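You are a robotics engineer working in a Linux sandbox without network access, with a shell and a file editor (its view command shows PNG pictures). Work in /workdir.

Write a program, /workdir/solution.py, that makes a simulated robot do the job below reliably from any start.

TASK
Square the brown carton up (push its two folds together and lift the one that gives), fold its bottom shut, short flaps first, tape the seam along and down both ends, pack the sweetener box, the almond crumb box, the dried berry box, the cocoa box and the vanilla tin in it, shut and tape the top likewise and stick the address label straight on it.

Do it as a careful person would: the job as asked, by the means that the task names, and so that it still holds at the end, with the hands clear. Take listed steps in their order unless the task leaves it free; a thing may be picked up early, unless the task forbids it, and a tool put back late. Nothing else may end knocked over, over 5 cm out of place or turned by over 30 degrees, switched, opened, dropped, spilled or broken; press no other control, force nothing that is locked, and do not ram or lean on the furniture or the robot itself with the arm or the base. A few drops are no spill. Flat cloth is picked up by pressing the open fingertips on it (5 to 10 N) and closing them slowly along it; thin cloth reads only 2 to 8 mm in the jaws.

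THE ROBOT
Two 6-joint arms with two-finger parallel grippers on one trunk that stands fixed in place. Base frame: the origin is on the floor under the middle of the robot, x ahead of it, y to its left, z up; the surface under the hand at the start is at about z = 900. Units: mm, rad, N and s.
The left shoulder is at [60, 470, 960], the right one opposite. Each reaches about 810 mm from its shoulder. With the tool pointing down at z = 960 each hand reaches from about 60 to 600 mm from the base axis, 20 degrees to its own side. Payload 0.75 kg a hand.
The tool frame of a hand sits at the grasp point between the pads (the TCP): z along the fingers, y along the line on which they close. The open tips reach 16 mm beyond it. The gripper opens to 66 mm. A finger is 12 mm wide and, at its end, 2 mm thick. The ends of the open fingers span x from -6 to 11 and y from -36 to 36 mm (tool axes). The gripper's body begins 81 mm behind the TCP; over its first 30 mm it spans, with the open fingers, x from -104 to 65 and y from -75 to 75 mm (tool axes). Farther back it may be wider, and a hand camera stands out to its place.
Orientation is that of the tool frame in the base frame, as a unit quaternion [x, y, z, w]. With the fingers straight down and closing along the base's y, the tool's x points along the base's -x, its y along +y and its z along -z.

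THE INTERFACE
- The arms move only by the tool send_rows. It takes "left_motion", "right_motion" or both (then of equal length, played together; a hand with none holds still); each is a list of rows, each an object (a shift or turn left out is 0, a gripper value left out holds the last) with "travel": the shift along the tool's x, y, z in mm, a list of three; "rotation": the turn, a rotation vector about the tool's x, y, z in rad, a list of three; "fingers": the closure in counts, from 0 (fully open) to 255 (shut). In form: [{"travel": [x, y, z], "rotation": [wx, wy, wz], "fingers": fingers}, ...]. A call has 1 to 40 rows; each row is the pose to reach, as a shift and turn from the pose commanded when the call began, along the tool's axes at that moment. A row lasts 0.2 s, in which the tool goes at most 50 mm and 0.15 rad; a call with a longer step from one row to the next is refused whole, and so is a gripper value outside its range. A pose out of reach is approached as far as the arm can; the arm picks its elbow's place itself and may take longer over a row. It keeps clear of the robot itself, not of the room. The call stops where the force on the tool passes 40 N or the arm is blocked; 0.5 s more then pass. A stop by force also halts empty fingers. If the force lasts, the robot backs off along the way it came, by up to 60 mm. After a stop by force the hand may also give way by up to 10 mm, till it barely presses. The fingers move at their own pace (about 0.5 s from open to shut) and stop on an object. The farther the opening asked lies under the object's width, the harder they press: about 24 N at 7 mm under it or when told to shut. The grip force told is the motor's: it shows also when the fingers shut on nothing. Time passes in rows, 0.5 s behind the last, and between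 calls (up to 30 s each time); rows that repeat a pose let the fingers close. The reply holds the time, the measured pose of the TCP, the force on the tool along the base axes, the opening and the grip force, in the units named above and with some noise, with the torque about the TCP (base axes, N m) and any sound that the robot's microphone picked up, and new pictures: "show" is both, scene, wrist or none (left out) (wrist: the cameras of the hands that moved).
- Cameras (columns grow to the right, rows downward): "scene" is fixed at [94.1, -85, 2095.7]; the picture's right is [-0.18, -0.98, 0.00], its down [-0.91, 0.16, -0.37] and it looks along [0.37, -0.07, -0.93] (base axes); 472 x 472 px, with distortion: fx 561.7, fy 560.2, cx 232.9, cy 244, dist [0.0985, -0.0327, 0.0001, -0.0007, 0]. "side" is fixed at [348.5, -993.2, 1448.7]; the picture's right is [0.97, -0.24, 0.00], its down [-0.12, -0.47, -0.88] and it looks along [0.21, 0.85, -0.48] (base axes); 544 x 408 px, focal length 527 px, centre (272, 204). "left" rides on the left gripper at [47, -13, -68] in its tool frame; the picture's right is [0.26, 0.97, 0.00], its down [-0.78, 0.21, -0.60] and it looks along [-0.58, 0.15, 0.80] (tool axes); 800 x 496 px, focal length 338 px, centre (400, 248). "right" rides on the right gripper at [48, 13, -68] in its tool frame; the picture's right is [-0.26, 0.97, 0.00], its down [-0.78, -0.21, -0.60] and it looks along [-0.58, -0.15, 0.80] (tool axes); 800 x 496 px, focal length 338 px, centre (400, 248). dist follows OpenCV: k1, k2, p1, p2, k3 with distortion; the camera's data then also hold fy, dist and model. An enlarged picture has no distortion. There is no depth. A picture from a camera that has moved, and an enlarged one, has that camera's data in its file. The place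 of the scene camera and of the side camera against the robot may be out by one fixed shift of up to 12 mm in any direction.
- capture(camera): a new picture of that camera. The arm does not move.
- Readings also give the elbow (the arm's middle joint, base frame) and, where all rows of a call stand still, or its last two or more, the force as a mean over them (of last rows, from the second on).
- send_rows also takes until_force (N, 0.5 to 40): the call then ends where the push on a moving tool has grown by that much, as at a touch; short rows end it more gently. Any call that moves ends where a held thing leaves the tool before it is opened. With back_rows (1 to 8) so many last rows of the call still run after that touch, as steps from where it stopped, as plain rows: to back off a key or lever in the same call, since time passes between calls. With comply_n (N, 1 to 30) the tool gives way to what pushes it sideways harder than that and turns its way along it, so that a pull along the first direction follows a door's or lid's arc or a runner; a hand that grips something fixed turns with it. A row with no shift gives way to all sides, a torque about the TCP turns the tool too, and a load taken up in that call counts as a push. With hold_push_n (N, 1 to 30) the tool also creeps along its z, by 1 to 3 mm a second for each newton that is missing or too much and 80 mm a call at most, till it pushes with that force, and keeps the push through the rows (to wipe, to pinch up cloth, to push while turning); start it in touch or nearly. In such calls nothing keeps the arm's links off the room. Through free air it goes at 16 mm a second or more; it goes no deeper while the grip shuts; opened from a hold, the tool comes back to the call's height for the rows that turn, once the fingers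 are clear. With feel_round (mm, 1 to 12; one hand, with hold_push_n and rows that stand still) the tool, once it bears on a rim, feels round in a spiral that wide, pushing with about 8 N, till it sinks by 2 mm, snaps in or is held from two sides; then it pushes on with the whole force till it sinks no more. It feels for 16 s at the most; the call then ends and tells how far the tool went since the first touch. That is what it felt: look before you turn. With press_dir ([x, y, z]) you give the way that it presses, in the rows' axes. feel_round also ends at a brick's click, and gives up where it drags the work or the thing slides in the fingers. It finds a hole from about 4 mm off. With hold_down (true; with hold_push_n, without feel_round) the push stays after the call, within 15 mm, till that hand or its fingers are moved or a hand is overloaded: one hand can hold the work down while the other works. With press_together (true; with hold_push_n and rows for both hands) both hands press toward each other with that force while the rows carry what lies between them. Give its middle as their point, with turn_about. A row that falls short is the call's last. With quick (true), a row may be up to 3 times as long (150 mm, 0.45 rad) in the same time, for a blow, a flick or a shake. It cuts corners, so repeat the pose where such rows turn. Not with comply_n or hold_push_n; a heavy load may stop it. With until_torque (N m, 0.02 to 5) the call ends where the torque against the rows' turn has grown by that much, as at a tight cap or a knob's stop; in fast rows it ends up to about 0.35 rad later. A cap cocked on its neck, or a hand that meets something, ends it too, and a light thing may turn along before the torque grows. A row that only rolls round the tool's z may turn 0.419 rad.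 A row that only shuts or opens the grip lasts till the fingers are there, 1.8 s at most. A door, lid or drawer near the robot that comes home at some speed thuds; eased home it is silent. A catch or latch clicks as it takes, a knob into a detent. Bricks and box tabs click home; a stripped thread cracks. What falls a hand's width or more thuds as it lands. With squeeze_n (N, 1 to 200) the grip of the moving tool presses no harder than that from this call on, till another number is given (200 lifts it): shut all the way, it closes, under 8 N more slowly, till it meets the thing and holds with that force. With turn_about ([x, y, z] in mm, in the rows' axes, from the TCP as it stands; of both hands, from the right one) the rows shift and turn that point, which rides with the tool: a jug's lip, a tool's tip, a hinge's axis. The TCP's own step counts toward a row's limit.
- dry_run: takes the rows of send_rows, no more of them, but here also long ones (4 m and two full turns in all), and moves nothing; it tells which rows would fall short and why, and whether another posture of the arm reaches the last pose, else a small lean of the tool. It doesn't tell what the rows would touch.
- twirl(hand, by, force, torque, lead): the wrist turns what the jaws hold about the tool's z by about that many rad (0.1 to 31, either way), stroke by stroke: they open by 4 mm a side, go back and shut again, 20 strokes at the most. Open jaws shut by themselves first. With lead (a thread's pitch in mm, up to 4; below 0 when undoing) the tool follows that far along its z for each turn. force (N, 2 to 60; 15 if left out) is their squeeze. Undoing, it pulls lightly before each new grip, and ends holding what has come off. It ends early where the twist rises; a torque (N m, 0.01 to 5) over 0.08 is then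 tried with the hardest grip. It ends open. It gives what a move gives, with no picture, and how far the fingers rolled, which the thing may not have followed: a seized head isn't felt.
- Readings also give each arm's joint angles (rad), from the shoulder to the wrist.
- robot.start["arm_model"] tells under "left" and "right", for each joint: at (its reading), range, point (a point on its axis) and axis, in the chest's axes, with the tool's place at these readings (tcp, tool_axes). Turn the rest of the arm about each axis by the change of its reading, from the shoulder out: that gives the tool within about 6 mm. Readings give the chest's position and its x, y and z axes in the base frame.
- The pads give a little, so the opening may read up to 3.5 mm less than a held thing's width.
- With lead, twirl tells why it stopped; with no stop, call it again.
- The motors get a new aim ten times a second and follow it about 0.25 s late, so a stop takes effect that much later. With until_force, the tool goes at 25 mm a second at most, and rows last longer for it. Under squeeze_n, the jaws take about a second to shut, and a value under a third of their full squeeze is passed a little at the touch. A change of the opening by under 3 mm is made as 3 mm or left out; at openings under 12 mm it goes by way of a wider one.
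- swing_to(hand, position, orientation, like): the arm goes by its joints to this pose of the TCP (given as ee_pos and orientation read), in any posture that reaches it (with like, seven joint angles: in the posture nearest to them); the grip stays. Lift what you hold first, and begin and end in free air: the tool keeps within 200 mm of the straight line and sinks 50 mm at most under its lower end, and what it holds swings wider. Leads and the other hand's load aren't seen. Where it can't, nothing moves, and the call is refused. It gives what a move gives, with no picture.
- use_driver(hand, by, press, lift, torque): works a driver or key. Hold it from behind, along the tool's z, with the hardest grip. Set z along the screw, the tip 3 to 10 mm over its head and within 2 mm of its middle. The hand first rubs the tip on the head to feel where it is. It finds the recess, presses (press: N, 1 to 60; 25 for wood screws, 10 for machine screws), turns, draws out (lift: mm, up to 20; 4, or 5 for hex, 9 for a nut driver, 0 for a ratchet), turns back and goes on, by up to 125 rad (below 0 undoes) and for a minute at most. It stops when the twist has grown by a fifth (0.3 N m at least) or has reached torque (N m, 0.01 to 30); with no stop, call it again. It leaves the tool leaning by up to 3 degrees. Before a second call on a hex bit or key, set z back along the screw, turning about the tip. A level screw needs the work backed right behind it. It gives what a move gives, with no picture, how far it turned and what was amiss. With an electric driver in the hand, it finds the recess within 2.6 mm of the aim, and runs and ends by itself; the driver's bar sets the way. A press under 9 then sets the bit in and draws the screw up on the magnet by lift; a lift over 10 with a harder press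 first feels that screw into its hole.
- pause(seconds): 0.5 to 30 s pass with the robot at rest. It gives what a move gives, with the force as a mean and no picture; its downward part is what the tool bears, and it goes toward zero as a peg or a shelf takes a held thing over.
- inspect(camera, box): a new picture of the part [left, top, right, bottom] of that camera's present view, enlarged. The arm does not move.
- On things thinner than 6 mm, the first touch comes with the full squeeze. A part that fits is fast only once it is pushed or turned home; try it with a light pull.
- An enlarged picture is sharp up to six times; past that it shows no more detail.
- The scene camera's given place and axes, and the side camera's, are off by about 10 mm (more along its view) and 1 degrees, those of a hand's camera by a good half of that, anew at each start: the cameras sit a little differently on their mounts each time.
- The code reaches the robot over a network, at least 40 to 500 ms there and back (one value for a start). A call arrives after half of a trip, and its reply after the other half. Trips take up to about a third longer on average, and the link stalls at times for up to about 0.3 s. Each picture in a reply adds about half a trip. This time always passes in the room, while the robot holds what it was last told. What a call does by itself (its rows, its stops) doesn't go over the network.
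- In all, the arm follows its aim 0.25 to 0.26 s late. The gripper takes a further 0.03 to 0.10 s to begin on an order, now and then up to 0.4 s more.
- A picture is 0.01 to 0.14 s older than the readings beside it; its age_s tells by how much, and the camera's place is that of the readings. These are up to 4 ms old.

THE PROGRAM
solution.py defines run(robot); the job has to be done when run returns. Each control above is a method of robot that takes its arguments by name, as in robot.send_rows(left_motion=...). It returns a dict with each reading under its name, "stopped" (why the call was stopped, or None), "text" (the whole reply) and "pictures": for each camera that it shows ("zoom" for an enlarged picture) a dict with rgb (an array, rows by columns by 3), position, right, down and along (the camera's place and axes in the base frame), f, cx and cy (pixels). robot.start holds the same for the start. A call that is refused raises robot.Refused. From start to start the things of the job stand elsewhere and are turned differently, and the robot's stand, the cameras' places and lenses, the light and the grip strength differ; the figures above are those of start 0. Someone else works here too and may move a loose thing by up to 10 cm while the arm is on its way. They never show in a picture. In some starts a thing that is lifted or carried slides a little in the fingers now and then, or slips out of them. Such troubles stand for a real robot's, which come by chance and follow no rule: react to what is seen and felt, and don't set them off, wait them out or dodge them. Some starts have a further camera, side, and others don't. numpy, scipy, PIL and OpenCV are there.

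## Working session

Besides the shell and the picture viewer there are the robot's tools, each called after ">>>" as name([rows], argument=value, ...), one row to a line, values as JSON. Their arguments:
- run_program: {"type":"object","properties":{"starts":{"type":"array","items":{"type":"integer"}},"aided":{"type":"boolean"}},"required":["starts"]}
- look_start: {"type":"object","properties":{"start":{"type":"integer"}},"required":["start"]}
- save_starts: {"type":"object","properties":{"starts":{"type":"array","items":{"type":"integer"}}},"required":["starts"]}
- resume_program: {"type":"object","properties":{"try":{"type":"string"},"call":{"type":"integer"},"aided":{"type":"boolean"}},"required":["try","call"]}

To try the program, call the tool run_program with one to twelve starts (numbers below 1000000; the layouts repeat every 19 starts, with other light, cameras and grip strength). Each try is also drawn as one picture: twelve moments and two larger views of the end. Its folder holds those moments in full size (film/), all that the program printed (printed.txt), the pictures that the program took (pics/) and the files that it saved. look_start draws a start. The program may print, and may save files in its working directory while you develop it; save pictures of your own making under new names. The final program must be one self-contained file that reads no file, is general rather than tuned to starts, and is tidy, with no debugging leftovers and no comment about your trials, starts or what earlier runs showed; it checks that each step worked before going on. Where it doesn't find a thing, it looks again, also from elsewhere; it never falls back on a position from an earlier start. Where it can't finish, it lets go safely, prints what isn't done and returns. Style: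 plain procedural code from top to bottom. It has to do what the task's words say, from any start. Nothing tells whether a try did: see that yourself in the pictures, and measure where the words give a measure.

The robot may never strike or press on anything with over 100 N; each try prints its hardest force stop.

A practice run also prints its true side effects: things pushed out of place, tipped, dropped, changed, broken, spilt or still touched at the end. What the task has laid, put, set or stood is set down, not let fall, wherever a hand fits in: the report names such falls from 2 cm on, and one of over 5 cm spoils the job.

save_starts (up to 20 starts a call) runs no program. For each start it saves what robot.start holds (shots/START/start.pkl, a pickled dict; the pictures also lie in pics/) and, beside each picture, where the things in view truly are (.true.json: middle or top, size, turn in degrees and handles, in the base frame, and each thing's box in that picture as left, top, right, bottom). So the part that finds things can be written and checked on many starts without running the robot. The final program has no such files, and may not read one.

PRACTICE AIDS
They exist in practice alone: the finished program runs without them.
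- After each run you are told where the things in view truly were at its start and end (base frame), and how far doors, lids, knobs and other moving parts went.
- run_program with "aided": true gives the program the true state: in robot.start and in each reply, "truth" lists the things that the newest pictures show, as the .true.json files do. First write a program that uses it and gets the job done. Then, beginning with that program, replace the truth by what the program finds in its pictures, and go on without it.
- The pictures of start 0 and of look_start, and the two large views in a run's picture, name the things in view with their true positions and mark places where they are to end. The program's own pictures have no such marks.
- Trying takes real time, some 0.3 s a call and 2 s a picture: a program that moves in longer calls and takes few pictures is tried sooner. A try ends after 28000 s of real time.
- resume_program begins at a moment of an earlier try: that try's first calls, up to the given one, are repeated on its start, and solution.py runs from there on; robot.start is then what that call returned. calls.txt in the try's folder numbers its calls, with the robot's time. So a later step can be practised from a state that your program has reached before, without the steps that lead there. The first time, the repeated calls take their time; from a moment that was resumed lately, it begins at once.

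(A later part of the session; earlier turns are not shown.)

```bash
cd /workdir; wc -l src/*.py dev/devlib2.py; cat src/a_base.py
```

```text
   459 src/a_base.py
    76 src/b_world.py
   187 src/c1_pictures.py
   292 src/c2_finding.py
   228 src/c3_seeing.py
   538 src/d_steps.py
   269 src/e_tape.py
   239 src/f_pack.py
    79 src/g_label.py
    48 src/z_run.py
    98 dev/devlib2.py
  2513 total
"""Makes up the brown carton, packs it, tapes it and labels it.

Units are mm, degrees and seconds; joint angles are in rad.
A frame is (origin, axes). The carton's frame has its origin on the table under the
carton's middle, and the axes: across (away from the robot), along (to the left), up.
A hand's pose is (point between the fingertips, tool axes[, opening of the jaws[, force that it exerts]]).
"""
import itertools
import re

import cv2
import numpy as np
from scipy.optimize import least_squares
from scipy.spatial.transform import Rotation

S = {}  # the robot, its last readings and what is known of the scene


class Failed(Exception):
    """A step could not be done."""


def require(ok, trouble):
    if not ok:
        raise Failed(trouble)


# ---------------------------------------------------------------- geometry

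def vec(*a):
    return np.array(a if len(a) > 1 else a[0], float)


X, Y, UP = np.eye(3)
norm = np.linalg.norm


def unit(v):
    return v / norm(v)


def sin(deg):
    return np.sin(np.radians(deg))


def cos(deg):
    return np.cos(np.radians(deg))


def rx(deg):
    c, s = cos(deg), sin(deg)
    return vec([1, 0, 0], [0, c, -s], [0, s, c])


def ry(deg):
    c, s = cos(deg), sin(deg)
    return vec([c, 0, s], [0, 1, 0], [-s, 0, c])


def rz(deg):
    c, s = cos(deg), sin(deg)
    return vec([c, -s, 0], [s, c, 0], [0, 0, 1])


def rot(v):
    return Rotation.from_rotvec(v).as_matrix()


def rotvec(R):
    return Rotation.from_matrix(R).as_rotvec()


def heading(v):
    return np.degrees(np.arctan2(v[1], v[0]))


def wrap(deg, period=360):
    return (deg + period / 2) % period - period / 2


def aim(azimuth, dip, roll=0):
    """Tool axes for fingers that point that way; at roll 0 the jaws close level."""
    return rz(azimuth) @ ry(90 + dip) @ rz(roll)


def at(frame, *local):
    return frame[0] + frame[1] @ vec(*local)


def local(frame, p):
    return (p - frame[0]) @ frame[1]


# ---------------------------------------------------------------- the arms

SHOULDER = {'left': vec(60, 470, 960), 'right': vec(60, -470, 960)}
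MIRROR = {'left': -1, 'right': 1}
UPPER_ARM, FOREARM, HAND, ELBOW_OFFSET = 305.94, 300.0, 216.0, 0.1974
TIP = 16.0       # fingertips beyond the TCP
REACH = 596.0    # shoulder to wrist
OPEN = 66.0
Q_LOW = vec(-3.02, -1.78, 0.06, -3.02, 0.03, -3.02)
Q_HIGH = vec(3.02, 1.19, 3.07, 3.02, 2.17, 3.02)
FRICTION = vec(.0045, .008, .008, .0024, .003, .005)  # how far each joint trails its command
STIFFNESS = vec(75, 180, 180, 68, 45, 23) * 1000      # N mm a rad
PARK = {'left': (vec(200, 560, 1150), aim(30, 80)), 'right': (vec(200, -560, 1150), aim(-30, 80))}
NO_FORCE = np.zeros(3)
EMPTY = {'lever': np.zeros(3), 'weight': 0, 'centre': np.zeros(3)}  # where a hand presses, and its load


def forward(hand, q):
    """Fingertips, tool axes, elbow and wrist for six joint angles."""
    d, m = np.degrees(q), MIRROR[hand]
    base = rz(m * d[0])
    fore = base @ ry(d[1] + d[2])
    R = fore @ rz(m * d[3]) @ ry(d[4]) @ rz(m * d[5])
    elbow = SHOULDER[hand] + base @ ry(np.degrees(q[1] + ELBOW_OFFSET))[:, 2] * UPPER_ARM
    wrist = elbow + fore[:, 2] * FOREARM
    return wrist + R[:, 2] * HAND, R, elbow, wrist


def inverse(hand, p, R, beyond=0):
    """Joint angles for a pose, or None if they lie beyond their ranges by more than that."""
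    d, m = p - R[:, 2] * HAND - SHOULDER[hand], MIRROR[hand]
    far = norm(d)
    if not 60 < far < UPPER_ARM + FOREARM - 1:
        return None
    turn, lean = np.arctan2(d[1], d[0]), np.arccos(d[2] / far)
    a = np.arccos((UPPER_ARM**2 + far**2 - FOREARM**2) / (2 * UPPER_ARM * far))
    b = np.arccos((FOREARM**2 + far**2 - UPPER_ARM**2) / (2 * FOREARM * far))
    M = (rz(np.degrees(turn)) @ ry(np.degrees(lean + b))).T @ R
    q = vec(m * turn, lean - a - ELBOW_OFFSET, a + b + ELBOW_OFFSET,
            m * np.arctan2(M[1, 2], M[0, 2]), np.arccos(np.clip(M[2, 2], -1, 1)),
            m * np.arctan2(M[2, 1], -M[2, 0]))
    return q if (q > Q_LOW - beyond).all() and (q < Q_HIGH + beyond).all() else None


def stretch(hand, p, R):
    return norm(p - R[:, 2] * HAND - SHOULDER[hand])


def reachable(hand, p, R, *_):
    return stretch(hand, p, R) <= REACH and inverse(hand, p, R) is not None


def within_reach(hand, p, R):
    """The tool axes, leaned about the fingertips as far as the arm's length demands."""
    if stretch(hand, p, R) <= REACH:
        return R
    d = p - SHOULDER[hand]
    allowed = np.arccos(np.clip((d @ d + HAND**2 - REACH**2) / (2 * HAND * norm(d)), -1, 1))
    return rot(unit(np.cross(R[:, 2], d)) * (np.arccos(R[:, 2] @ unit(d)) - allowed)) @ R


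def sag(hand, q):
    """How far the joints give under the arm's own weight."""
    _, R, elbow, wrist = forward(hand, q)
    out = vec(np.cos(q[0]), MIRROR[hand] * np.sin(q[0]), 0)
    upper, fore = (elbow - SHOULDER[hand]) @ out / 300, (wrist - elbow) @ out / 300
    tool, moment = R[:, 2] @ out, np.cross(UP, R[:, 2])
    pitch_axis = R @ rz(-MIRROR[hand] * np.degrees(q[5]))[:, 1]
    return vec(0, .0164 * upper + .0097 * fore + .0047 * tool, .011 * fore - .002 * tool,
               .015 * MIRROR[hand] * moment @ unit(wrist - elbow), .005 * moment @ pitch_axis, 0)


def give(hand, q, force, lever):
    """How far the joints give when a point of the tool exerts a force."""
    def point(angles):
        tip, R = forward(hand, angles)[:2]
        return tip + R @ lever

    if not force.any():
        return 0
    return vec([(point(q + step) - point(q)) @ force for step in np.eye(6) * 1e-4]) / 1e-4 / STIFFNESS


# ---------------------------------------------------------------- clearance

def hand_points(hand, opening):
    """Points on the hand's surface (x, y, z from the fingertips, radius) in tool axes."""
    points = []
    for side in (-1, 1):
        for back in (0, 12, 24, 36, 52, 68):
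            wide, thick = 6 + .34 * back, 2 + .36 * back
            points += [(x, side * (opening / 2 + y), -back, 0)
                       for x in (-wide, 0, wide) for y in (0, thick)]
    points += [(x, y, z, 0) for x in (-22, 22) for y in range(-75, 76, 15) for z in (-94, -124)]
    points += [(x, y, z, 0) for x in (-104, -80, -55) for y in (-22, 0, 22) for z in (-114, -156)]
    points += [(55, 15 * MIRROR[hand], -92, 16), (35, 15 * MIRROR[hand], -102, 8)]
    return vec(points + [(0, 0, z, 35) for z in (-151, -181, -216)])


def block(centre, axes, size):
    return vec(centre), axes, vec(size) / 2


def distance(points, thing):
    centre, axes, half = thing
    d = np.abs((points[:, :3] - centre) @ axes) - half
    return (norm(np.maximum(d, 0), axis=1) + np.minimum(d.max(1), 0) - points[:, 3]).min()


def clearance(hand, p, R, opening, things):
    """The least distance between the hand in that pose and some blocks."""
    points = hand_points(hand, opening)
    points[:, :3] = p + points[:, :3] @ R.T
    return min((distance(points, t) for t in things), default=99.)


# ---------------------------------------------------------------- motion

def note(reply):
    """Keeps the readings of a reply, and what was heard."""
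    S['calls'] += 1  #D
    S['read'].update(reply)
    S['heard'] += [word.strip() for word in (reply.get('heard') or '').split(',') if word]
    dev_note(reply)  #D
    return reply


def as_read(hand):
    """The fingertips, the tool axes and the joint angles, as the motors tell them."""
    R = Rotation.from_quat(S['read'][hand + '_orientation']).as_matrix()
    return vec(S['read'][hand + '_ee_pos']) + R[:, 2] * TIP, R, np.delete(vec(S['read'][hand + '_joint angles']), 2)


def true_pose(hand, reading, error):
    """The pose for a reading, given by how much the six joints and the arm's base are off."""
    p, R, q = reading
    (read_p, read_R), (true_p, true_R) = forward(hand, q)[:2], forward(hand, q + error[:6])[:2]
    return p + true_p - read_p + error[6:], true_R @ read_R.T @ R


def where(hand):
    return true_pose(hand, as_read(hand), S['error'][hand])


def width(hand):
    return S['read'][hand + '_grip_width']


def goal(hand):
    return S[hand]['goal']


def lag(hand):
    """From where the fingertips, or the point of the tool that they hold, are told to be to where they are."""
    return where(hand)[0] - goal(hand)[0] + (where(hand)[1] - goal(hand)[1]) @ S[hand]['lever']


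def restart_arm(hand):
    """Takes a free arm's state from its readings."""
    q = as_read(hand)[2]
    arm = S.setdefault(hand, {'goal': (None, None, width(hand)), **EMPTY})
    arm.update(goal=(*where(hand), arm['goal'][2], NO_FORCE), sent=forward(hand, q - sag(hand, q))[:2],
               q=q + S['error'][hand][:6], slack=np.zeros(6), trim=np.zeros(6))


def in_full(pose, last):
    """A pose with the last opening and with no force, unless it gives them."""
    return (*pose, *(last[2], NO_FORCE)[len(pose) - 2:])


def between(a, b, t):
    """The pose at the share t of the way from a to b."""
    return (a[0] + (b[0] - a[0]) * t, a[1] @ rot(rotvec(a[1].T @ b[1]) * t),
            *(u + (v - u) * t for u, v in zip(a[2:], b[2:])))


def rows_needed(a, b, speed, spin):
    turn = np.degrees(norm(rotvec(a[1].T @ b[1])))
    harder = norm(b[3] - a[3]) if len(a) > 3 else 0
    return max(1, int(np.ceil(max(norm(b[0] - a[0]) / speed, turn / spin, harder / 1.5) - 1e-6)))


def commands(hand, path, keep_trim):
    """What to tell the arm so that it follows the path despite sag, friction and the force that it exerts."""
    arm, error, out = dict(S[hand]), S['error'][hand], []
    for pose in path:
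        p, R, opening, force = in_full(pose, arm['goal'])
        if not keep_trim:
            moved = norm(p - arm['goal'][0]) / 200 + norm(rotvec(R.T @ arm['goal'][1]))
            arm['trim'] = arm['trim'] * np.exp(-moved)
        R = within_reach(hand, p, R)
        aimed = p + arm['trim'][:3] - error[6:]
        q = inverse(hand, aimed, within_reach(hand, aimed, rot(arm['trim'][3:]) @ R), vec(.02, .02, .02, .1, .05, .11))
        if q is None or np.abs(q - arm['q']).max() > 1.2:
            dev_reach(hand, p, R, q, arm['q'])  #D
            raise Failed(f'the {hand} hand cannot reach {p.round()}')
        arm['slack'] = np.clip(arm['slack'] + 2 * (q - arm['q']) / FRICTION, -1, 1)
        arm['q'], arm['goal'] = q, (p, R, opening, force)
        told = (np.clip(q - error[:6], Q_LOW, Q_HIGH) - sag(hand, q) + FRICTION * arm['slack']
                + give(hand, q, force, arm['lever']) + give(hand, q, arm['weight'] * UP, arm['centre']))
        out.append((*forward(hand, told)[:2], opening))
    return out, arm


def row(start, pose):
    tcp, tcp0 = pose[0] - pose[1][:, 2] * TIP, start[0] - start[1][:, 2] * TIP
    return {'travel': ((tcp - tcp0) @ start[1]).tolist(),
            'rotation': rotvec(start[1].T @ pose[1]).tolist(),
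            'fingers': int(round(255 * (1 - np.clip(pose[2] / OPEN, 0, 1))))}


def play(paths, keep_trim=False, stops=3):
    """Runs equally long lists of poses, one for each moving hand. It goes on after so many stops."""
    planned = {h: commands(h, path, keep_trim) for h, path in paths.items()}
    dev_path(paths)  #D
    poses, places = {h: [(*S[h]['sent'], planned[h][0][0][2])] for h in paths}, []
    for place, step in enumerate(zip(*(planned[h][0] for h in paths))):
        n = max(rows_needed(poses[h][-1], pose, 46, 8.4) for h, pose in zip(paths, step))
        places += [place] * n
        for h, pose in zip(paths, step):
            last = poses[h][-1]
            poses[h] += [between(last, pose, k / n) for k in range(1, n + 1)]
    done, size = 0, int(np.ceil(len(places) / np.ceil(len(places) / 40)))
    while done < len(places):
        end = min(len(places), done + size)
        for h in paths:
            for k in range(done + 1, end + 1):
                if norm(rotvec(poses[h][done][1].T @ poses[h][k][1])) > 2.8:
                    end = min(end, k - 1)
        motion = {h + '_motion': [row(poses[h][done], pose) for pose in poses[h][done + 1:end + 1]]
                  for h in paths}
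        for h in paths:
            S[h] = {**planned[h][1], 'sent': poses[h][end][:2]}
        reply = note(S['robot'].send_rows(**motion))
        if reply.get('stopped'):
            found = re.search(r'row (\d+)', reply['stopped'])
            place = places[min(done + int(found[1]), end) - 1 if found else done]
            return go_on({h: path[place:] for h, path in paths.items()}, reply['stopped'], keep_trim, stops)
        if 'out of reach' in reply['text']:
            for h in paths:
                restart_arm(h)
            raise Failed('a pose was out of reach')
        done = end


def go_on(rest, why, keep_trim, stops):
    """Plays the rest of a motion after a stop, at which both hands' commands fell back to their readings."""
    length = len(next(iter(rest.values())))
    paths = {h: rest.get(h, [goal(h)] * length) for h in SHOULDER}
    for h in SHOULDER:
        trim = S[h]['trim']
        restart_arm(h)
        S[h].update(sent=as_read(h)[:2], trim=trim)
    slipped = 'left the tool' in why
    if not (slipped or stops):
        raise Failed('the arm was stopped')
    for h in SHOULDER:
        poses = [goal(h)] + [in_full(pose, goal(h)) for pose in paths[h]]
        paths[h] = [between(a, b, (k + 1) / n) for a, b, n in zip(poses, poses[1:], [5, 3, 2] + [1] * length)
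                    for k in range(n)]
    play(paths, keep_trim, stops - (not slipped))


def move(speed=30, spin=7, keep_trim=False, **ways):
    """Moves hands together through a pose or a list of poses, at mm and degrees a row."""
    ways = {h: way if isinstance(way, list) else [way] for h, way in ways.items()}
    paths, last = {h: [] for h in ways}, {h: goal(h) for h in ways}
    for i in range(max(map(len, ways.values()))):
        to = {h: in_full(way[min(i, len(way) - 1)], last[h]) for h, way in ways.items()}
        n = max(rows_needed(last[h], to[h], speed, spin) for h in ways)
        for h in ways:
            paths[h] += [between(last[h], to[h], k / n) for k in range(1, n + 1)]
        last = to
    play(paths, keep_trim)


def together(steps):
    """Each hand's list of poses, from steps that give a pose for each hand."""
    steps = list(steps)
    return {h: [step[h] for step in steps] for h in steps[0]}


def shifted(hand, offset):
    return goal(hand)[0] + offset, *goal(hand)[1:3]


def above(hand, pose, rise):
    """A pose that much higher, and nearer to the shoulder where the arm would be at full stretch."""
    p, R = pose[0] + rise * UP, pose[1]
    inward = unit((SHOULDER[hand] - p) * (1, 1, 0))
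    while stretch(hand, p, R) > max(REACH - rise / 4, 560):
        p = p + 2 * inward
    return p, R, *pose[2:3]


def lift_off(hand, rise, speed=18):
    """Takes the pressure off a hand, where it is, and raises it."""
    pose = where(hand)[0], *goal(hand)[1:3]
    move(speed=speed, **{hand: [above(hand, pose, up) for up in (4, 16, rise)]})


def jaws(hand, opening):
    """Opens or shuts the jaws and gives the width that they come to."""
    p, R, _, force = goal(hand)
    play({hand: [(p, R, opening, force)]}, True)
    return width(hand)


def wait(seconds):
    note(S['robot'].pause(seconds=seconds))


def settle(*hands, within=1.2):
    """Trims the commands until free hands are where they are told to be."""
    for _ in range(3):
        off = [h for h in hands if within < norm(lag(h)) < 25 + norm(S[h]['lever']) / 10]
        if not off:
            return
        for h in off:
            error = np.concatenate([where(h)[0] - goal(h)[0], rotvec(where(h)[1] @ goal(h)[1].T)])
            S[h]['trim'] = S[h]['trim'] - 0.8 * error
        play({h: [goal(h)] for h in off}, True)


def lower_until_stopped(hand, most, step=5):
    """Lowers a hand until it stays behind its command, and gives its fingertips' height."""
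    for _ in range(int(np.ceil(most / step))):
        move(speed=step, keep_trim=True, **{hand: shifted(hand, -step * UP)})
        if lag(hand)[2] > 4.5:
            return where(hand)[0][2]
    raise Failed(f'the {hand} hand met nothing below it')


def press_down(hand, newtons):
    """Presses on what is just under the fingertips, and gives their height."""
    for _ in range(3):
        p, R, opening, force = goal(hand)
        move(speed=6, keep_trim=True, **{hand: (p + UP * lag(hand)[2] * force.any(), R, opening, -newtons * UP)})
        if abs(lag(hand)[2]) < 4:
            break
    return where(hand)[0][2]


def joint_path(hand, pose):
    """Poses on the way to one far off, with the joints turning evenly."""
    p, R, opening, _ = in_full(pose, goal(hand))
    q0, q1 = S[hand]['q'], inverse(hand, p, within_reach(hand, p, R))
    if q1 is None:
        dev_reach(hand, p, R, q1, q0)  #D
        raise Failed(f'the {hand} hand cannot reach {p.round()}')
    n = int(np.abs(q1 - q0).max() / 0.15) + 2
    return [(*forward(hand, q0 + (q1 - q0) * k / n)[:2], opening) for k in range(1, n + 1)]


def swing(speed=44, **poses):
    """Brings hands to far poses through free air."""
    move(speed=speed, spin=8.2, **{h: joint_path(h, pose) for h, pose in poses.items()})


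def park(*hands):
    swing(**{h: PARK[h] for h in hands})


def holds(hand, size):
    return size - 4.5 < width(hand) < size + 3 and width(hand) > 1
```

```bash
cd /workdir; for d in runs/089_*; do echo "== $d"; grep "calibration" $d/log.txt | tail -1 | sed 's/  */ /g' | cut -c1-250; awk '/calibration/{c++} c>=2' $d/log.txt | grep "SEE\|edge" | sed 's/  */ /g' | sed 's/SEE [0-9]* //; s/\[[^]]*\] [-0-9]* err//' | tr '\n' ';' | cut -c1-420; echo; done
```

```text
== runs/089_start38
 calibration 16 [ 0 0 0 0 2 1 0 0 1 0 0 1 -2 0 -2 -1 0 3 -1 1 -1 0 0 -1 0 -1 -1 -1 1 1 1 0 0 1] [ 6.5 -17.2 -15.9 -0.2 0.3 0.2] [-1. 0.1 -0.3 2.8 0.6 1. 3.9 -0.2] [ 0.5 0.5 -0.1 -1.9 0.5 -1.1 1.6 -0.5]
 flat carton 0.94  [ 1 -2] 0.0; board 0.75 [522 116] 0 ; label 0.94  [3 1] 0.0; tape gun 0.82  [0 2] 0.2; board 0.77 [522 116] -0 ; label 0.97  [3 1] 0.0; sweetener box 0.9  [3 1] 0.1; almond crumb box 0.82  [3 0] -0.8; dried berry box 0.75  [2 1] 0.5; cocoa box 0.79  [3 2] 1.2; vanilla tin 0.88  [2 1] 0.0; edge 330;

== runs/089_start39
 calibration 16 [ 1 0 1 0 -1 -1 -1 0 -1 0 0 1 0 -1 -1 1 2 1 -1 0 -1 -1 1 1 0 1 1 0 1 0 -1 -1 0 0] [-12.5 1.5 -14.2 -0.2 -0.1 -0.1] [-1. 0.1 0.4 2. -0.2 1.5 1.9 1.4] [-0.6 0.3 0. 1. -0. 0.3 -1.6 0.2]
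 flat carton 0.9  [-1 -3] -0.1; board 0.72 [469 65] 0 ; label 0.78  [1 1] 0.2; tape gun 0.7  [2 7] -1.0; board 0.77 [471 68] -0 ; label 0.95  [3 3] -0.2; sweetener box 0.86  [1 1] -0.7; almond crumb box 0.78  [2 1] -1.4; dried berry box 0.71  [2 2] 0.5; cocoa box 0.74  [2 3] -0.2; vanilla tin 0.85  [1 2] 0.0; edge 281;

== runs/089_start40
 calibration 16 [-2 0 0 0 0 -1 0 1 0 0 1 1 1 0 1 0 0 0 -1 2 0 -1 1 0 1 0 0 -1 1 -1 0 0 1 0] [-1.4 -6. -7.9 0. 0.2 0.1] [ 0.5 0.1 -0.1 -3.1 1.8 3.3 -3.8 -2.9] [-1.1 0.3 0.4 4.7 -2.2 -3.6 -7.6 1.7]
 flat carton 0.95  [4 3] 1.2; board 0.74 [471 64] 0 ; label 0.91  [2 1] -0.1; tape gun 0.89  [3 5] 1.2; board 0.77 [471 65] 0 ; label 0.98  [0 0] 0.0; sweetener box 0.86  [1 1] 1.1; almond crumb box 0.81  [1 1] 0.1; dried berry box 0.68  [2 1] 1.3; cocoa box 0.73  [1 1] -0.2; vanilla tin 0.76  [1 0] 0.0; edge 283;

== runs/089_start41
 calibration 16 [ 0 1 1 -2 0 2 -1 1 0 -1 1 -1 0 0 -1 0 1 2 0 1 0 -1 0 0 1 0 -1 0 -2 0 0 -1 1 0] [ 6. 8.4 -12.5 -0.1 0.2 -0.7] [ 0.6 0.6 0. -2.5 -0.9 -4.6 -1.3 -2.5] [-0.7 -0.4 0. 2. -0.1 1.1 -3. -4.9]
 flat carton 0.96  [3 0] 0.8; board 0.76 [520 116] 1 ; label 0.96  [1 2] 0.2; tape gun 0.74  [1 4] -0.4; board 0.77 [520 116] 0 ; label 0.98  [0 2] 0.2; sweetener box 0.9  [0 2] 0.4; almond crumb box 0.83  [1 2] 0.3; dried berry box 0.76  [1 2] 0.8; cocoa box 0.78  [0 3] 2.1; vanilla tin 0.88  [0 2] 0.0; edge 328;

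== runs/089_start42
 calibration 16 [ 0 1 0 0 0 0 1 0 2 0 -1 -1 0 1 -1 -1 0 0 2 1 -2 1 0 -1 0 0 -1 0 0 -2 2 0 0 0] [-4. 7.8 -3. 0.4 0.5 -0.4] [-1. -0. 0.2 0.9 1.5 3.6 -1.5 2.1] [ 0.5 0.6 0.3 -1.5 -1.9 -4. -3.2 2.1]
 flat carton 0.96  [ 4 -2] 1.0; board 0.73 [521 116] 0 ; label 0.93  [3 2] 0.2; tape gun 0.88  [4 0] 0.2; board 0.76 [521 117] 0 ; label 0.98  [3 3] 0.1; sweetener box 0.86  [4 2] 0.6; almond crumb box 0.83  [4 1] 0.0; dried berry box 0.84  [2 2] 0.7; cocoa box 0.87  [1 3] 1.0; vanilla tin 0.94  [2 1] 0.0; edge 333;

== runs/089_start43
 calibration 16 [ 0 0 -1 0 0 1 0 0 0 -1 0 0 1 0 0 0 1 -1 -1 1 0 0 1 0 0 2 7 -69 -2 0 -3 0 0 1] [ -2.3 -10. 4.3 1.6 0.3 -0.3] [ 0.1 0.1 0.2 0.9 -2.1 -4.1 5.6 1.3] [-0.2 0.1 0. 0.2 0.4 1.9 0.1 -2.4]
 flat carton 0.95  [-2 1] 0.3; board 0.75 [468 66] -1 ; label 0.93  [0 2] -0.7; tape gun 0.89  [-4 2] 0.0; board 0.77 [468 66] -1 ; label 0.97  [0 1] -0.5; sweetener box 0.85  [-2 1] 0.0; almond crumb box 0.83  [-2 1] -0.2; dried berry box 0.7  [-2 2] -0.5; cocoa box 0.74  [-1 2] -0.6; vanilla tin 0.72  [-2 1] 0.0; edge 278;

== runs/089_start44
 calibration 16 [ 0 2 0 1 -1 -1 0 0 0 0 1 -1 -1 1 1 -2 1 1 0 -1 -1 1 0 -1 -1 1 1 1 0 -1 0 0 0 1] [ 2.4 -6. -17.8 -0.1 0.5 -1. ] [ 0.8 0.1 0.4 -4. -0. -2.1 -4.1 1.6] [ 1.6 0.4 -0.2 -4.8 -1.5 -4.6 1.2 -2.5]
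 flat carton 0.94  [2 3] 0.6; board 0.68 [468 268] 0 ; label 0.86  [-1 3] 1.3; tape gun 0.88  [5 3] 0.4; board 0.71 [469 267] 0 ; label 0.94  [-1 2] 0.2; sweetener box 0.77  [1 4] 0.7; almond crumb box 0.84  [0 3] 0.0; dried berry box 0.7  [-1 0] -2.5; cocoa box 0.65  [-1 1] -1.5; vanilla tin 0.71  [ 0 -1] 0.0; edge 282;

== runs/089_start45
 calibration 16 [ 2 0 0 0 -1 0 0 0 0 -1 -1 0 -1 1 0 1 1 1 0 -2 -1 1 1 -1 -1 1 0 2 2 0 -1 -2 0 0] [-1.2 -0.1 -9.6 -0.3 -0.1 -1.4] [ 0.5 -0.1 0.1 -1.1 -1.3 -3.6 3. -1.7] [ 1.3 0. 0.2 -2.3 -1. -0.1 -3.2 -1.6]
 flat carton 0.93  [ 0 -3] -0.6; board 0.71 [468 64] 0 ; label 0.9  [0 1] 0.0; tape gun 0.81  [6 0] 0.2; board 0.72 [469 66] 1 ; label 0.94  [-1 2] 0.5; sweetener box 0.83  [-1 0] 0.6; almond crumb box 0.78  [1 1] -0.4; dried berry box 0.68  [-1 -1] 2.0; cocoa box 0.81  [-1 0] 0.0; vanilla tin 0.94  [ 0 -1] 0.0; edge 284;

== runs/089_start46
 calibration 16 [ 0 3 0 -1 0 0 0 0 0 0 0 0 0 0 -1 -2 -1 1 0 3 0 0 0 0 1 -1 -1 -1 0 0 0 -1 0 0] [ 7.8 3.5 -1.5 -0.5 -0.1 0.3] [-0.9 0.1 -0.1 2.3 0.2 0.3 2.9 -0.9] [-1.1 0.2 0.4 2.6 -1.5 -2.6 -4.5 1. ]
 flat carton 0.94  [ 3 -3] 1.0; board 0.65 [440 49] -1 ; label 0.92  [1 1] 1.2; tape gun 0.89  [ 3 -1] 0.9; board 0.68 [440 49] -1 ; label 0.98  [-1 0] 0.4; sweetener box 0.9  [ 1 -1] 0.6; almond crumb box 0.84  [ 1 -1] 1.0; dried berry box 0.75  [0 0] -0.1; cocoa box 0.73  [ 0 -1] 0.5; vanilla tin 0.89  [ 0 -2] 0.0; edge 280;

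== runs/089_start48
 calibration 15 [-1 1 -1 -2 -2 -2 1 2 1 -1 1 2 -1 -2 2 1 0 -3 0 2 0 0 1 -1 -1 0 0 2 0 -1 1 0] [-15.6 1.9 -23.6 0.9 -0.2 -0.4] [-0.8 -0.2 -0.1 1.3 2.4 6. -0.3 -1.4] [-0.5 -0.2 -0.1 1.9 0.4 1.4 -3.6 -4.1]
 flat carton 0.94  [ 2 -2] 0.8; board 0.76 [470 165] -0 ; label 0.94  [1 0] -0.2; tape gun 0.84  [0 6] -1.2; board 0.79 [470 166] -0 ; label 0.98  [1 0] 0.0; sweetener box 0.84  [0 0] -0.3; almond crumb box 0.77  [1 0] -1.3; dried berry box 0.76  [1 0] -1.4; cocoa box 0.85  [2 0] 0.2; vanilla tin 0.95  [1 0] 0.0; edge 284;

== runs/089_start50
 calibration 16 [-1 1 0 -2 -1 0 0 0 0 2 0 0 0 -2 1 1 1 0 0 1 0 0 -2 -2 1 1 0 -2 -1 0 0 1 0 0] [ 2.2 1.2 -7.6 -0.6 1. 0. ] [ 0.5 0.2 0.1 -1.1 -0.3 -1.6 2.1 0.7] [ 0.3 0.2 -0.2 -2.4 2.8 4.2 3.1 -3.4]
 flat carton 0.94  [-4 1] 0.5; board 0.71 [467 168] -0 ; label 0.89  [0 3] 0.1; tape gun 0.89  [-6 1] -0.1; board 0.74 [468 167] -0 ; label 0.95  [0 2] -0.2; sweetener box 0.81  [-1 2] 0.4; almond crumb box 0.85  [-1 1] -0.7; dried berry box 0.67  [-2 3] -2.3; cocoa box 0.76  [-1 3] -1.3; vanilla tin 0.7  [-2 2] 0.0; edge 277;

== runs/089_start51
 calibration 16 [-1 0 1 0 -1 0 0 0 1 1 0 0 0 -1 0 0 -1 0 2 1 -1 0 0 1 0 0 1 0 -1 0 0 -1 0 0] [ -3.9 -0.9 -12.3 -0.4 -0.1 -0.2] [ 0.5 -0.3 -0. -1.9 -1.3 -3.2 1.2 -2.8] [-1.3 0.2 -0.1 4.2 -0.1 1.4 -5.1 -1.1]
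 flat carton 0.96  [4 2] 0.7; board 0.76 [472 65] 0 ; label 0.92  [2 2] 0.3; tape gun 0.88  [5 5] -0.2; board 0.78 [472 66] 0 ; label 0.95  [1 1] 0.4; sweetener box 0.87  [2 2] 0.7; almond crumb box 0.83  [3 3] -0.0; dried berry box 0.67  [2 1] -0.4; cocoa box 0.73  [2 1] 0.6; vanilla tin 0.73  [3 0] 0.0; edge 284;
```

```bash
cd /workdir; cat src/b_world.py src/c3_seeing.py
```

```text
# ---------------------------------------------------------------- the things

TABLE = 900.0
WALL, FLAP, CARD = 96.0, 72.0, 3.0
LONG_WALL, SHORT_WALL = 210.0, 145.0    # from fold to fold
HALF_LENGTH, HALF_WIDTH = 107.0, 74.0   # from the carton's middle to the middle of its walls
LID = {'bottom': 171.0, 'top': 101.0}   # height of that end of the carton while it is up
LONG_HINGE, SHORT_HINGE = -1.5, -5.5    # the hinges' heights against that
FLOOR = 7.0
SEAM = range(-95, 100, 10)
FAR, LEFT_END, NEAR, RIGHT_END = range(4)   # the order in which walls and flaps are listed
FLAT_REACH = WALL / 2 + FLAP            # from the flat carton's middle line to its flaps' edges
FLAT_HALF = (LONG_WALL + SHORT_WALL) / 2
FLAT = vec(2 * FLAT_REACH, 2 * FLAT_HALF + 4, 7)

# Length, width and height of each item, and its place in the carton (across, along).
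ITEMS = {'sweetener box': (vec(85, 48, 36), (31, -50)),
         'almond crumb box': (vec(85, 48, 36), (31, 50)),
         'dried berry box': (vec(62, 42, 34), (-36, -63)),
         'cocoa box': (vec(62, 42, 34), (-36, 63)),
         'vanilla tin': (vec(43, 43, 40), (-36, 0))}
BOARD = vec(300, 320, 14)
LABEL = vec(114, 76)
LABEL_HEIGHT = 89.0

# The tape gun's frame: x from the handle to the roller, z along the roller.
ROLL, ROLL_RADIUS = vec(37, 9, 0), 54.0
ROLLER, ROLLER_RADIUS = vec(141.5, -50.4, 0), 12.0
HANDLE = vec(-38, -18.6, -14)
GUN_HEIGHT, GUN_WEIGHT = 29.0, 2.7
GUN_GIVE = 0.008   # degrees by which it turns in the fingers for each N mm


def level(point, z):
    return vec(point[0], point[1], z)


def flat_frame(x, y, azimuth, z=TABLE):
    return vec(x, y, z), rz(azimuth)


def standing(frame, size, *offset):
    """A block that stands on a frame's origin, or at an offset from it."""
    return block(at(frame, *(offset or (0, 0, 0))) + UP * size[2] / 2, frame[1], size)


def on_flap(half, hinge, angle, radius, outside=0):
    """Distance from the carton's middle, and height, of a point of a flap bent inward."""
    return (half - radius * sin(angle) + outside * cos(angle),
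            hinge + radius * cos(angle) + outside * sin(angle))


def carton_blocks(frame, end, angles, shear=0):
    """The carton's walls, and its upper flaps at their angles."""
    walls, flaps = [], []
    for k, angle in enumerate(angles):
        half, length, hinge = ((HALF_WIDTH, HALF_LENGTH, LONG_HINGE), (HALF_LENGTH, HALF_WIDTH, SHORT_HINGE))[k % 2]
        axes, top = frame[1] @ rz(90 * k + shear * (k % 2)), LID[end] + hinge
        foot = frame[0] + half * frame[1] @ rz(90 * k + shear * (1 - k % 2))[:, 0]
        out, up = on_flap(0, top, angle, FLAP / 2)
        walls.append(standing((foot, axes), (CARD, 2 * length, top)))
        flaps.append(block(at((foot, axes), out, 0, up), axes @ ry(-angle), (CARD, 2 * length - 5, FLAP)))
    return walls + flaps


def surroundings(but=None):
    """The table, the things behind the board and the things of the job beside the carton, as blocks."""
    behind = vec(S['board'][0][0] + BOARD[0] / 2 + 25, 0, TABLE), ry(30)
    return [block((S['edge'] + 500, 0, TABLE - 50), np.eye(3), (1000, 3000, 100)),
            block(at(behind, 50, 0, 150), behind[1], (100, 3000, 400)),
            standing(S['board'], BOARD),
            standing(S['label'], (120, 118, LABEL_HEIGHT), 26, 0, -LABEL_HEIGHT),
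            block(S['label'][0], S['label'][1], (*LABEL, 4)),
            standing(S['gun'], (307, 125, 2 * GUN_HEIGHT), 0, 0, -GUN_HEIGHT),
            *(standing(S[name], size) for name, (size, _) in ITEMS.items() if name != but and name in S)]

# ---------------------------------------------------------------- looking for things

def other_views(centre, radius):
    """Pictures of a place from farther round and from elsewhere."""
    yield look()
    if 'side' in S['fixed']:
        yield look(centre, radius + 120, 'side')
    for hand in sorted(SHOULDER, key=lambda h: norm(centre - SHOULDER[h])):
        if norm(goal(hand)[0] - PARK[hand][0]) < 1 and norm(centre - SHOULDER[hand]) < 750:
            out = unit((centre - SHOULDER[hand]) * (1, 1, 0))
            swing(**{hand: above(hand, (level(centre, TABLE) - 90 * out, aim(heading(out), 88), OPEN), 290)})
            view = look_by_hand(hand)
            park(hand)
            yield view


def find(what, finder, centre, radius, reach, view=None):
    """Looks for a thing where it is expected, then farther round and from elsewhere."""
    found = view and finder(view, centre, reach) or finder(look(centre, radius), centre, reach)
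    if not found:
        rough = next(filter(None, (finder(other, centre, reach + 250) for other in other_views(centre, radius))), None)
        require(rough, f'the {what} was not found')
        found = finder(look(rough[0], radius), rough[0], 50) or rough
    dev_found(what, found)  #D
    return found


def see_flat(expected=None):
    """The flat carton's frame, with the origin in the middle of its left fold."""
    centre = at(expected, 0, -FLAT_HALF, 0) if expected else S['flat'][0]
    S['flat'] = find('flat carton', find_flat, centre, 280, 110)
    return nudged(S['flat'], 0, FLAT_HALF, 0)


def see_gun():
    S['gun'] = find('tape gun', find_gun, S['gun'][0], 230, 130)
    return S['gun']


def see_label(view=None):
    S['label'] = find('label', find_label, S['label'][0], 170, 110, view)
    return S['label']


def see_item(name, view=None):
    centre, reach = (S[name][0], 125) if name in S else (S['board'][0], 200)
    S[name] = find(name, lambda *a: find_item(name, *a), centre, reach + 60, reach, view)


def see_board(names=()):
    """Finds the board, the label on it and some items."""
    view = look(at(S['board'], 0, 0, 40), 250)
    S['board'] = find('board', find_board, S['board'][0], 300, 110, view)
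    see_label(view)
    for name in names:
        see_item(name, view)


def survey():
    """Finds all the things of the job, in front of the robot."""
    view = look()
    S['flat'] = find('flat carton', find_flat, vec(480, -200, TABLE), 500, 300, view)
    S['board'] = find('board', find_board, at(S['flat'], 0, 330, 0), 450, 250, view)
    S['edge'] = find_counter_edge(view, S['board'][0])
    S['label'] = find('label', find_label, S['board'][0], 300, 220, view)
    S['gun'] = find('tape gun', find_gun, at(S['flat'], 0, 0, GUN_HEIGHT) - 350 * Y, 300, 220)
    see_board(ITEMS)
    print('   edge %.0f' % S['edge'])  #D


def see_carton(end, short, long, limits=None):
    """Finds the standing carton. Its upper short and long flaps are expected at those angles, the long within limits."""
    angles = np.ravel(np.transpose([np.broadcast_to(long, 2), (short, short)])) * 1.
    low, high = angles + np.outer((-1, 1), (24, 36) * 2) * (angles[::2].min() < 85)
    if limits:
        low[::2], high[::2] = limits

    def finder(view, centre, reach):
        S['carton view'] = view
        return find_carton(view, (level(centre, TABLE), S['carton'][1]), end, angles, low, np.minimum(high, 93), min(reach, 160))

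    S['end'] = end
    origin, axes, S['flaps'] = find('carton', finder, at(S['carton'], 0, 0, 100), 210, 60)
    S['carton'] = origin, axes
    return S['carton']


def see_long_flap(end, side):
    see_carton(end, 85, S['flaps'][::2], (-52, 64))
    return S['flaps'][side]


def see_bare_seam(end):
    """Where the seam has no tape."""
    carton = see_carton(end, 90, 90)
    bare = bare_places(S.pop('carton view'), carton, end)
    print('   bare', bare)  #D
    if len(bare) > len(SEAM) / 2:
        see_carton(end, 90, 53, (35, 93))
    return bare


def bottom_is_up():
    """Whether the taped bottom shows on top of the carton."""
    lid, turn = at(S['carton'], 0, 0, LID['bottom']), heading(S['carton'][1][:, 0])
    view = look(lid, 220)
    score = match(view, colour(view, 'tape'), [rectangle(48, 190)], lid, 80, turn + np.arange(-30, 31, 5))[1]
    print('   bottom up %.2f' % score)  #D
    return score > .45


def still_there(frame, seen, within):
    """Whether a hand's camera shows a thing where it is taken to be, or a second look from above has put it there."""
    print('   ahead', seen and local(frame, seen[0]), SC.get('ahead'), SC.get('gun'))  #D
    again = 'doubted' in S and norm(S.pop('doubted') - frame[0]) < 8
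    if again or seen and (np.abs(local(frame, seen[0])[:2]) < within).all():
        return True
    S['doubted'] = frame[0]
    return False


# ---------------------------------------------------------------- calibration
# The scene camera is a little off its given place, and the joints off their readings.
# Both errors are fitted to where the camera sees the fingertips, and to where these touch down.

CAMERA_DOUBT = vec(8, 8, 13, .8, .8, .6)
ARM_DOUBT = vec(*np.radians((1.2, .6, .5, 3, 1.5, 0)), 5, 5, 5)
SEEN_TIP = vec(2.8, 0, -3)   # the middle of the fingertips' outline in the tool's axes


def light_spots():
    """Bare places on the board and on the flat carton."""
    return ([at(S['board'], x, y, BOARD[2]) for x, y in ((0, -50), (-10, -110))]
            + [at(S['flat'], x, y, FLAT[2]) for x, y in ((-40, 100), (45, 70), (-30, -95))])


def clear_way(hand, pose):
    return min(clearance(hand, *step, surroundings()) for step in joint_path(hand, pose)) > 35


def showing_poses(hand, count):
    """Poses as unlike as can be, in which the camera sees the shut fingers from the side, over a light spot."""
    options, things = [], surroundings()
    for spot, rise, turn, dip, roll in itertools.product(
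            light_spots(), (150, 230, 310), range(-70, 71, 35), (8, 30, 52), (-90, 90)):
        ray = unit(S['fixed']['scene']['eye'] - spot)
        p = spot + ray * rise / ray[2]
        R = aim(heading(p - SHOULDER[hand]) + turn, dip, roll)
        q = inverse(hand, p, R)
        if (q is not None and 230 < stretch(hand, p, R) < REACH - 15 and q[4] > .3 and abs(q[3]) < 2.2
                and abs(q[5]) < 2.7 and abs(R[:, 2] @ ray) < .66 and clearance(hand, p, R, 0, things) > 55):
            options.append((q * (2.5, 2, 2, 1, 1.3, 0), (p, R, 0)))
    chosen = []
    while options and len(chosen) < count:
        options.sort(key=lambda option: min((norm(option[0] - other[0]) for other in chosen), default=option[0][3]))
        option = options.pop()
        if clear_way(hand, option[1]):
            chosen.append(option)
    return [pose for _, pose in chosen]


def sight_fingertips(hand):
    """Shows the fingertips to the camera in several poses; gives the readings and where they are seen."""
    poses, sightings = showing_poses(hand, 8), []
    while poses:
        poses.sort(key=lambda pose: -np.abs(inverse(hand, *pose[:2]) - S[hand]['q']).max())
        pose = poses.pop()
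        if not clear_way(hand, pose):
            park(hand)
        swing(**{hand: pose})
        view = look(pose[0], 105)
        seen = find_fingertips(view, hand)
        if seen is not None:
            sightings.append((hand, as_read(hand), view, pixels(view, seen)))
    park(hand)
    require(len(sightings) > 3, f'the camera does not see the {hand} hand')
    return sightings


def touch_spot(hand):
    """Sets the fingertips down on a spot of known height; gives the reading and that height, if one is in reach."""
    spots = light_spots() + [at(S['board'], x, y, BOARD[2]) for x in range(0, -131, -26) for y in range(-135, 136, 27)]
    for (dip, turn), spot in itertools.product(((80, 0), (60, 0), (45, 0), (45, -30), (45, 30)), spots):
        pose = spot + 16 * UP, aim(heading(spot - SHOULDER[hand]) + turn, dip), 0
        if reachable(hand, spot + 60 * UP, pose[1]) and clearance(hand, *pose, surroundings()[3:]) > 22:
            swing(**{hand: above(hand, pose, 150)})
            move(**{hand: pose})
            lower_until_stopped(hand, 45)
            touch = hand, as_read(hand), spot[2]
            lift_off(hand, 150, 30)
            park(hand)
            return [touch]
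    return []


def fit_errors(sightings, touches):
    upright = [(hand, inverse(hand, SHOULDER[hand] + rz(MIRROR[hand] * turn)[:, 0] * far, aim(0, 90)))
               for hand in SHOULDER for turn in (0, 50) for far in (300, 520)]

    def errors(shares):
        return {'scene': shares[:6] * CAMERA_DOUBT, 'left': shares[6:15] * ARM_DOUBT, 'right': shares[15:] * ARM_DOUBT}

    def residuals(shares):
        error, out = errors(shares), []
        for hand, reading, view, seen in sightings:
            p = at(true_pose(hand, reading, error[hand]), *SEEN_TIP)
            out += [*(pixels(corrected(view, error['scene']), p) - seen) * norm(p - view['eye']) / view['f'] / 1.2]
        for hand, reading, height in touches:
            p, R = true_pose(hand, reading, error[hand])
            out.append((p[2] + 2.5 * R[2, 0] - 6 * abs(R[2, 0]) - height) / 1.2)
        for hand, q in upright:
            out += [*true_pose(hand, (np.zeros(3), np.eye(3), q), error[hand])[0] / 8]
        return [*out, *shares]

    fit = least_squares(residuals, np.zeros(24), loss='soft_l1', f_scale=2, ftol=1e-4)
    S['error'].update(errors(fit.x))
    print('   calibration', len(sightings), (1.2 * fit.fun[:2 * len(sightings) + len(touches)]).round().astype(int), S['error']['scene'], *(np.append(np.degrees(S['error'][h][:5]), S['error'][h][6:]) for h in SHOULDER))  #D


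def calibrate():
    park('left', 'right')
    survey()
    sightings = [sighting for hand in SHOULDER for sighting in sight_fingertips(hand)]
    fit_errors(sightings, [])
    survey()
    fit_errors(sightings, [touch for hand in SHOULDER for touch in touch_spot(hand)])
    survey()
```

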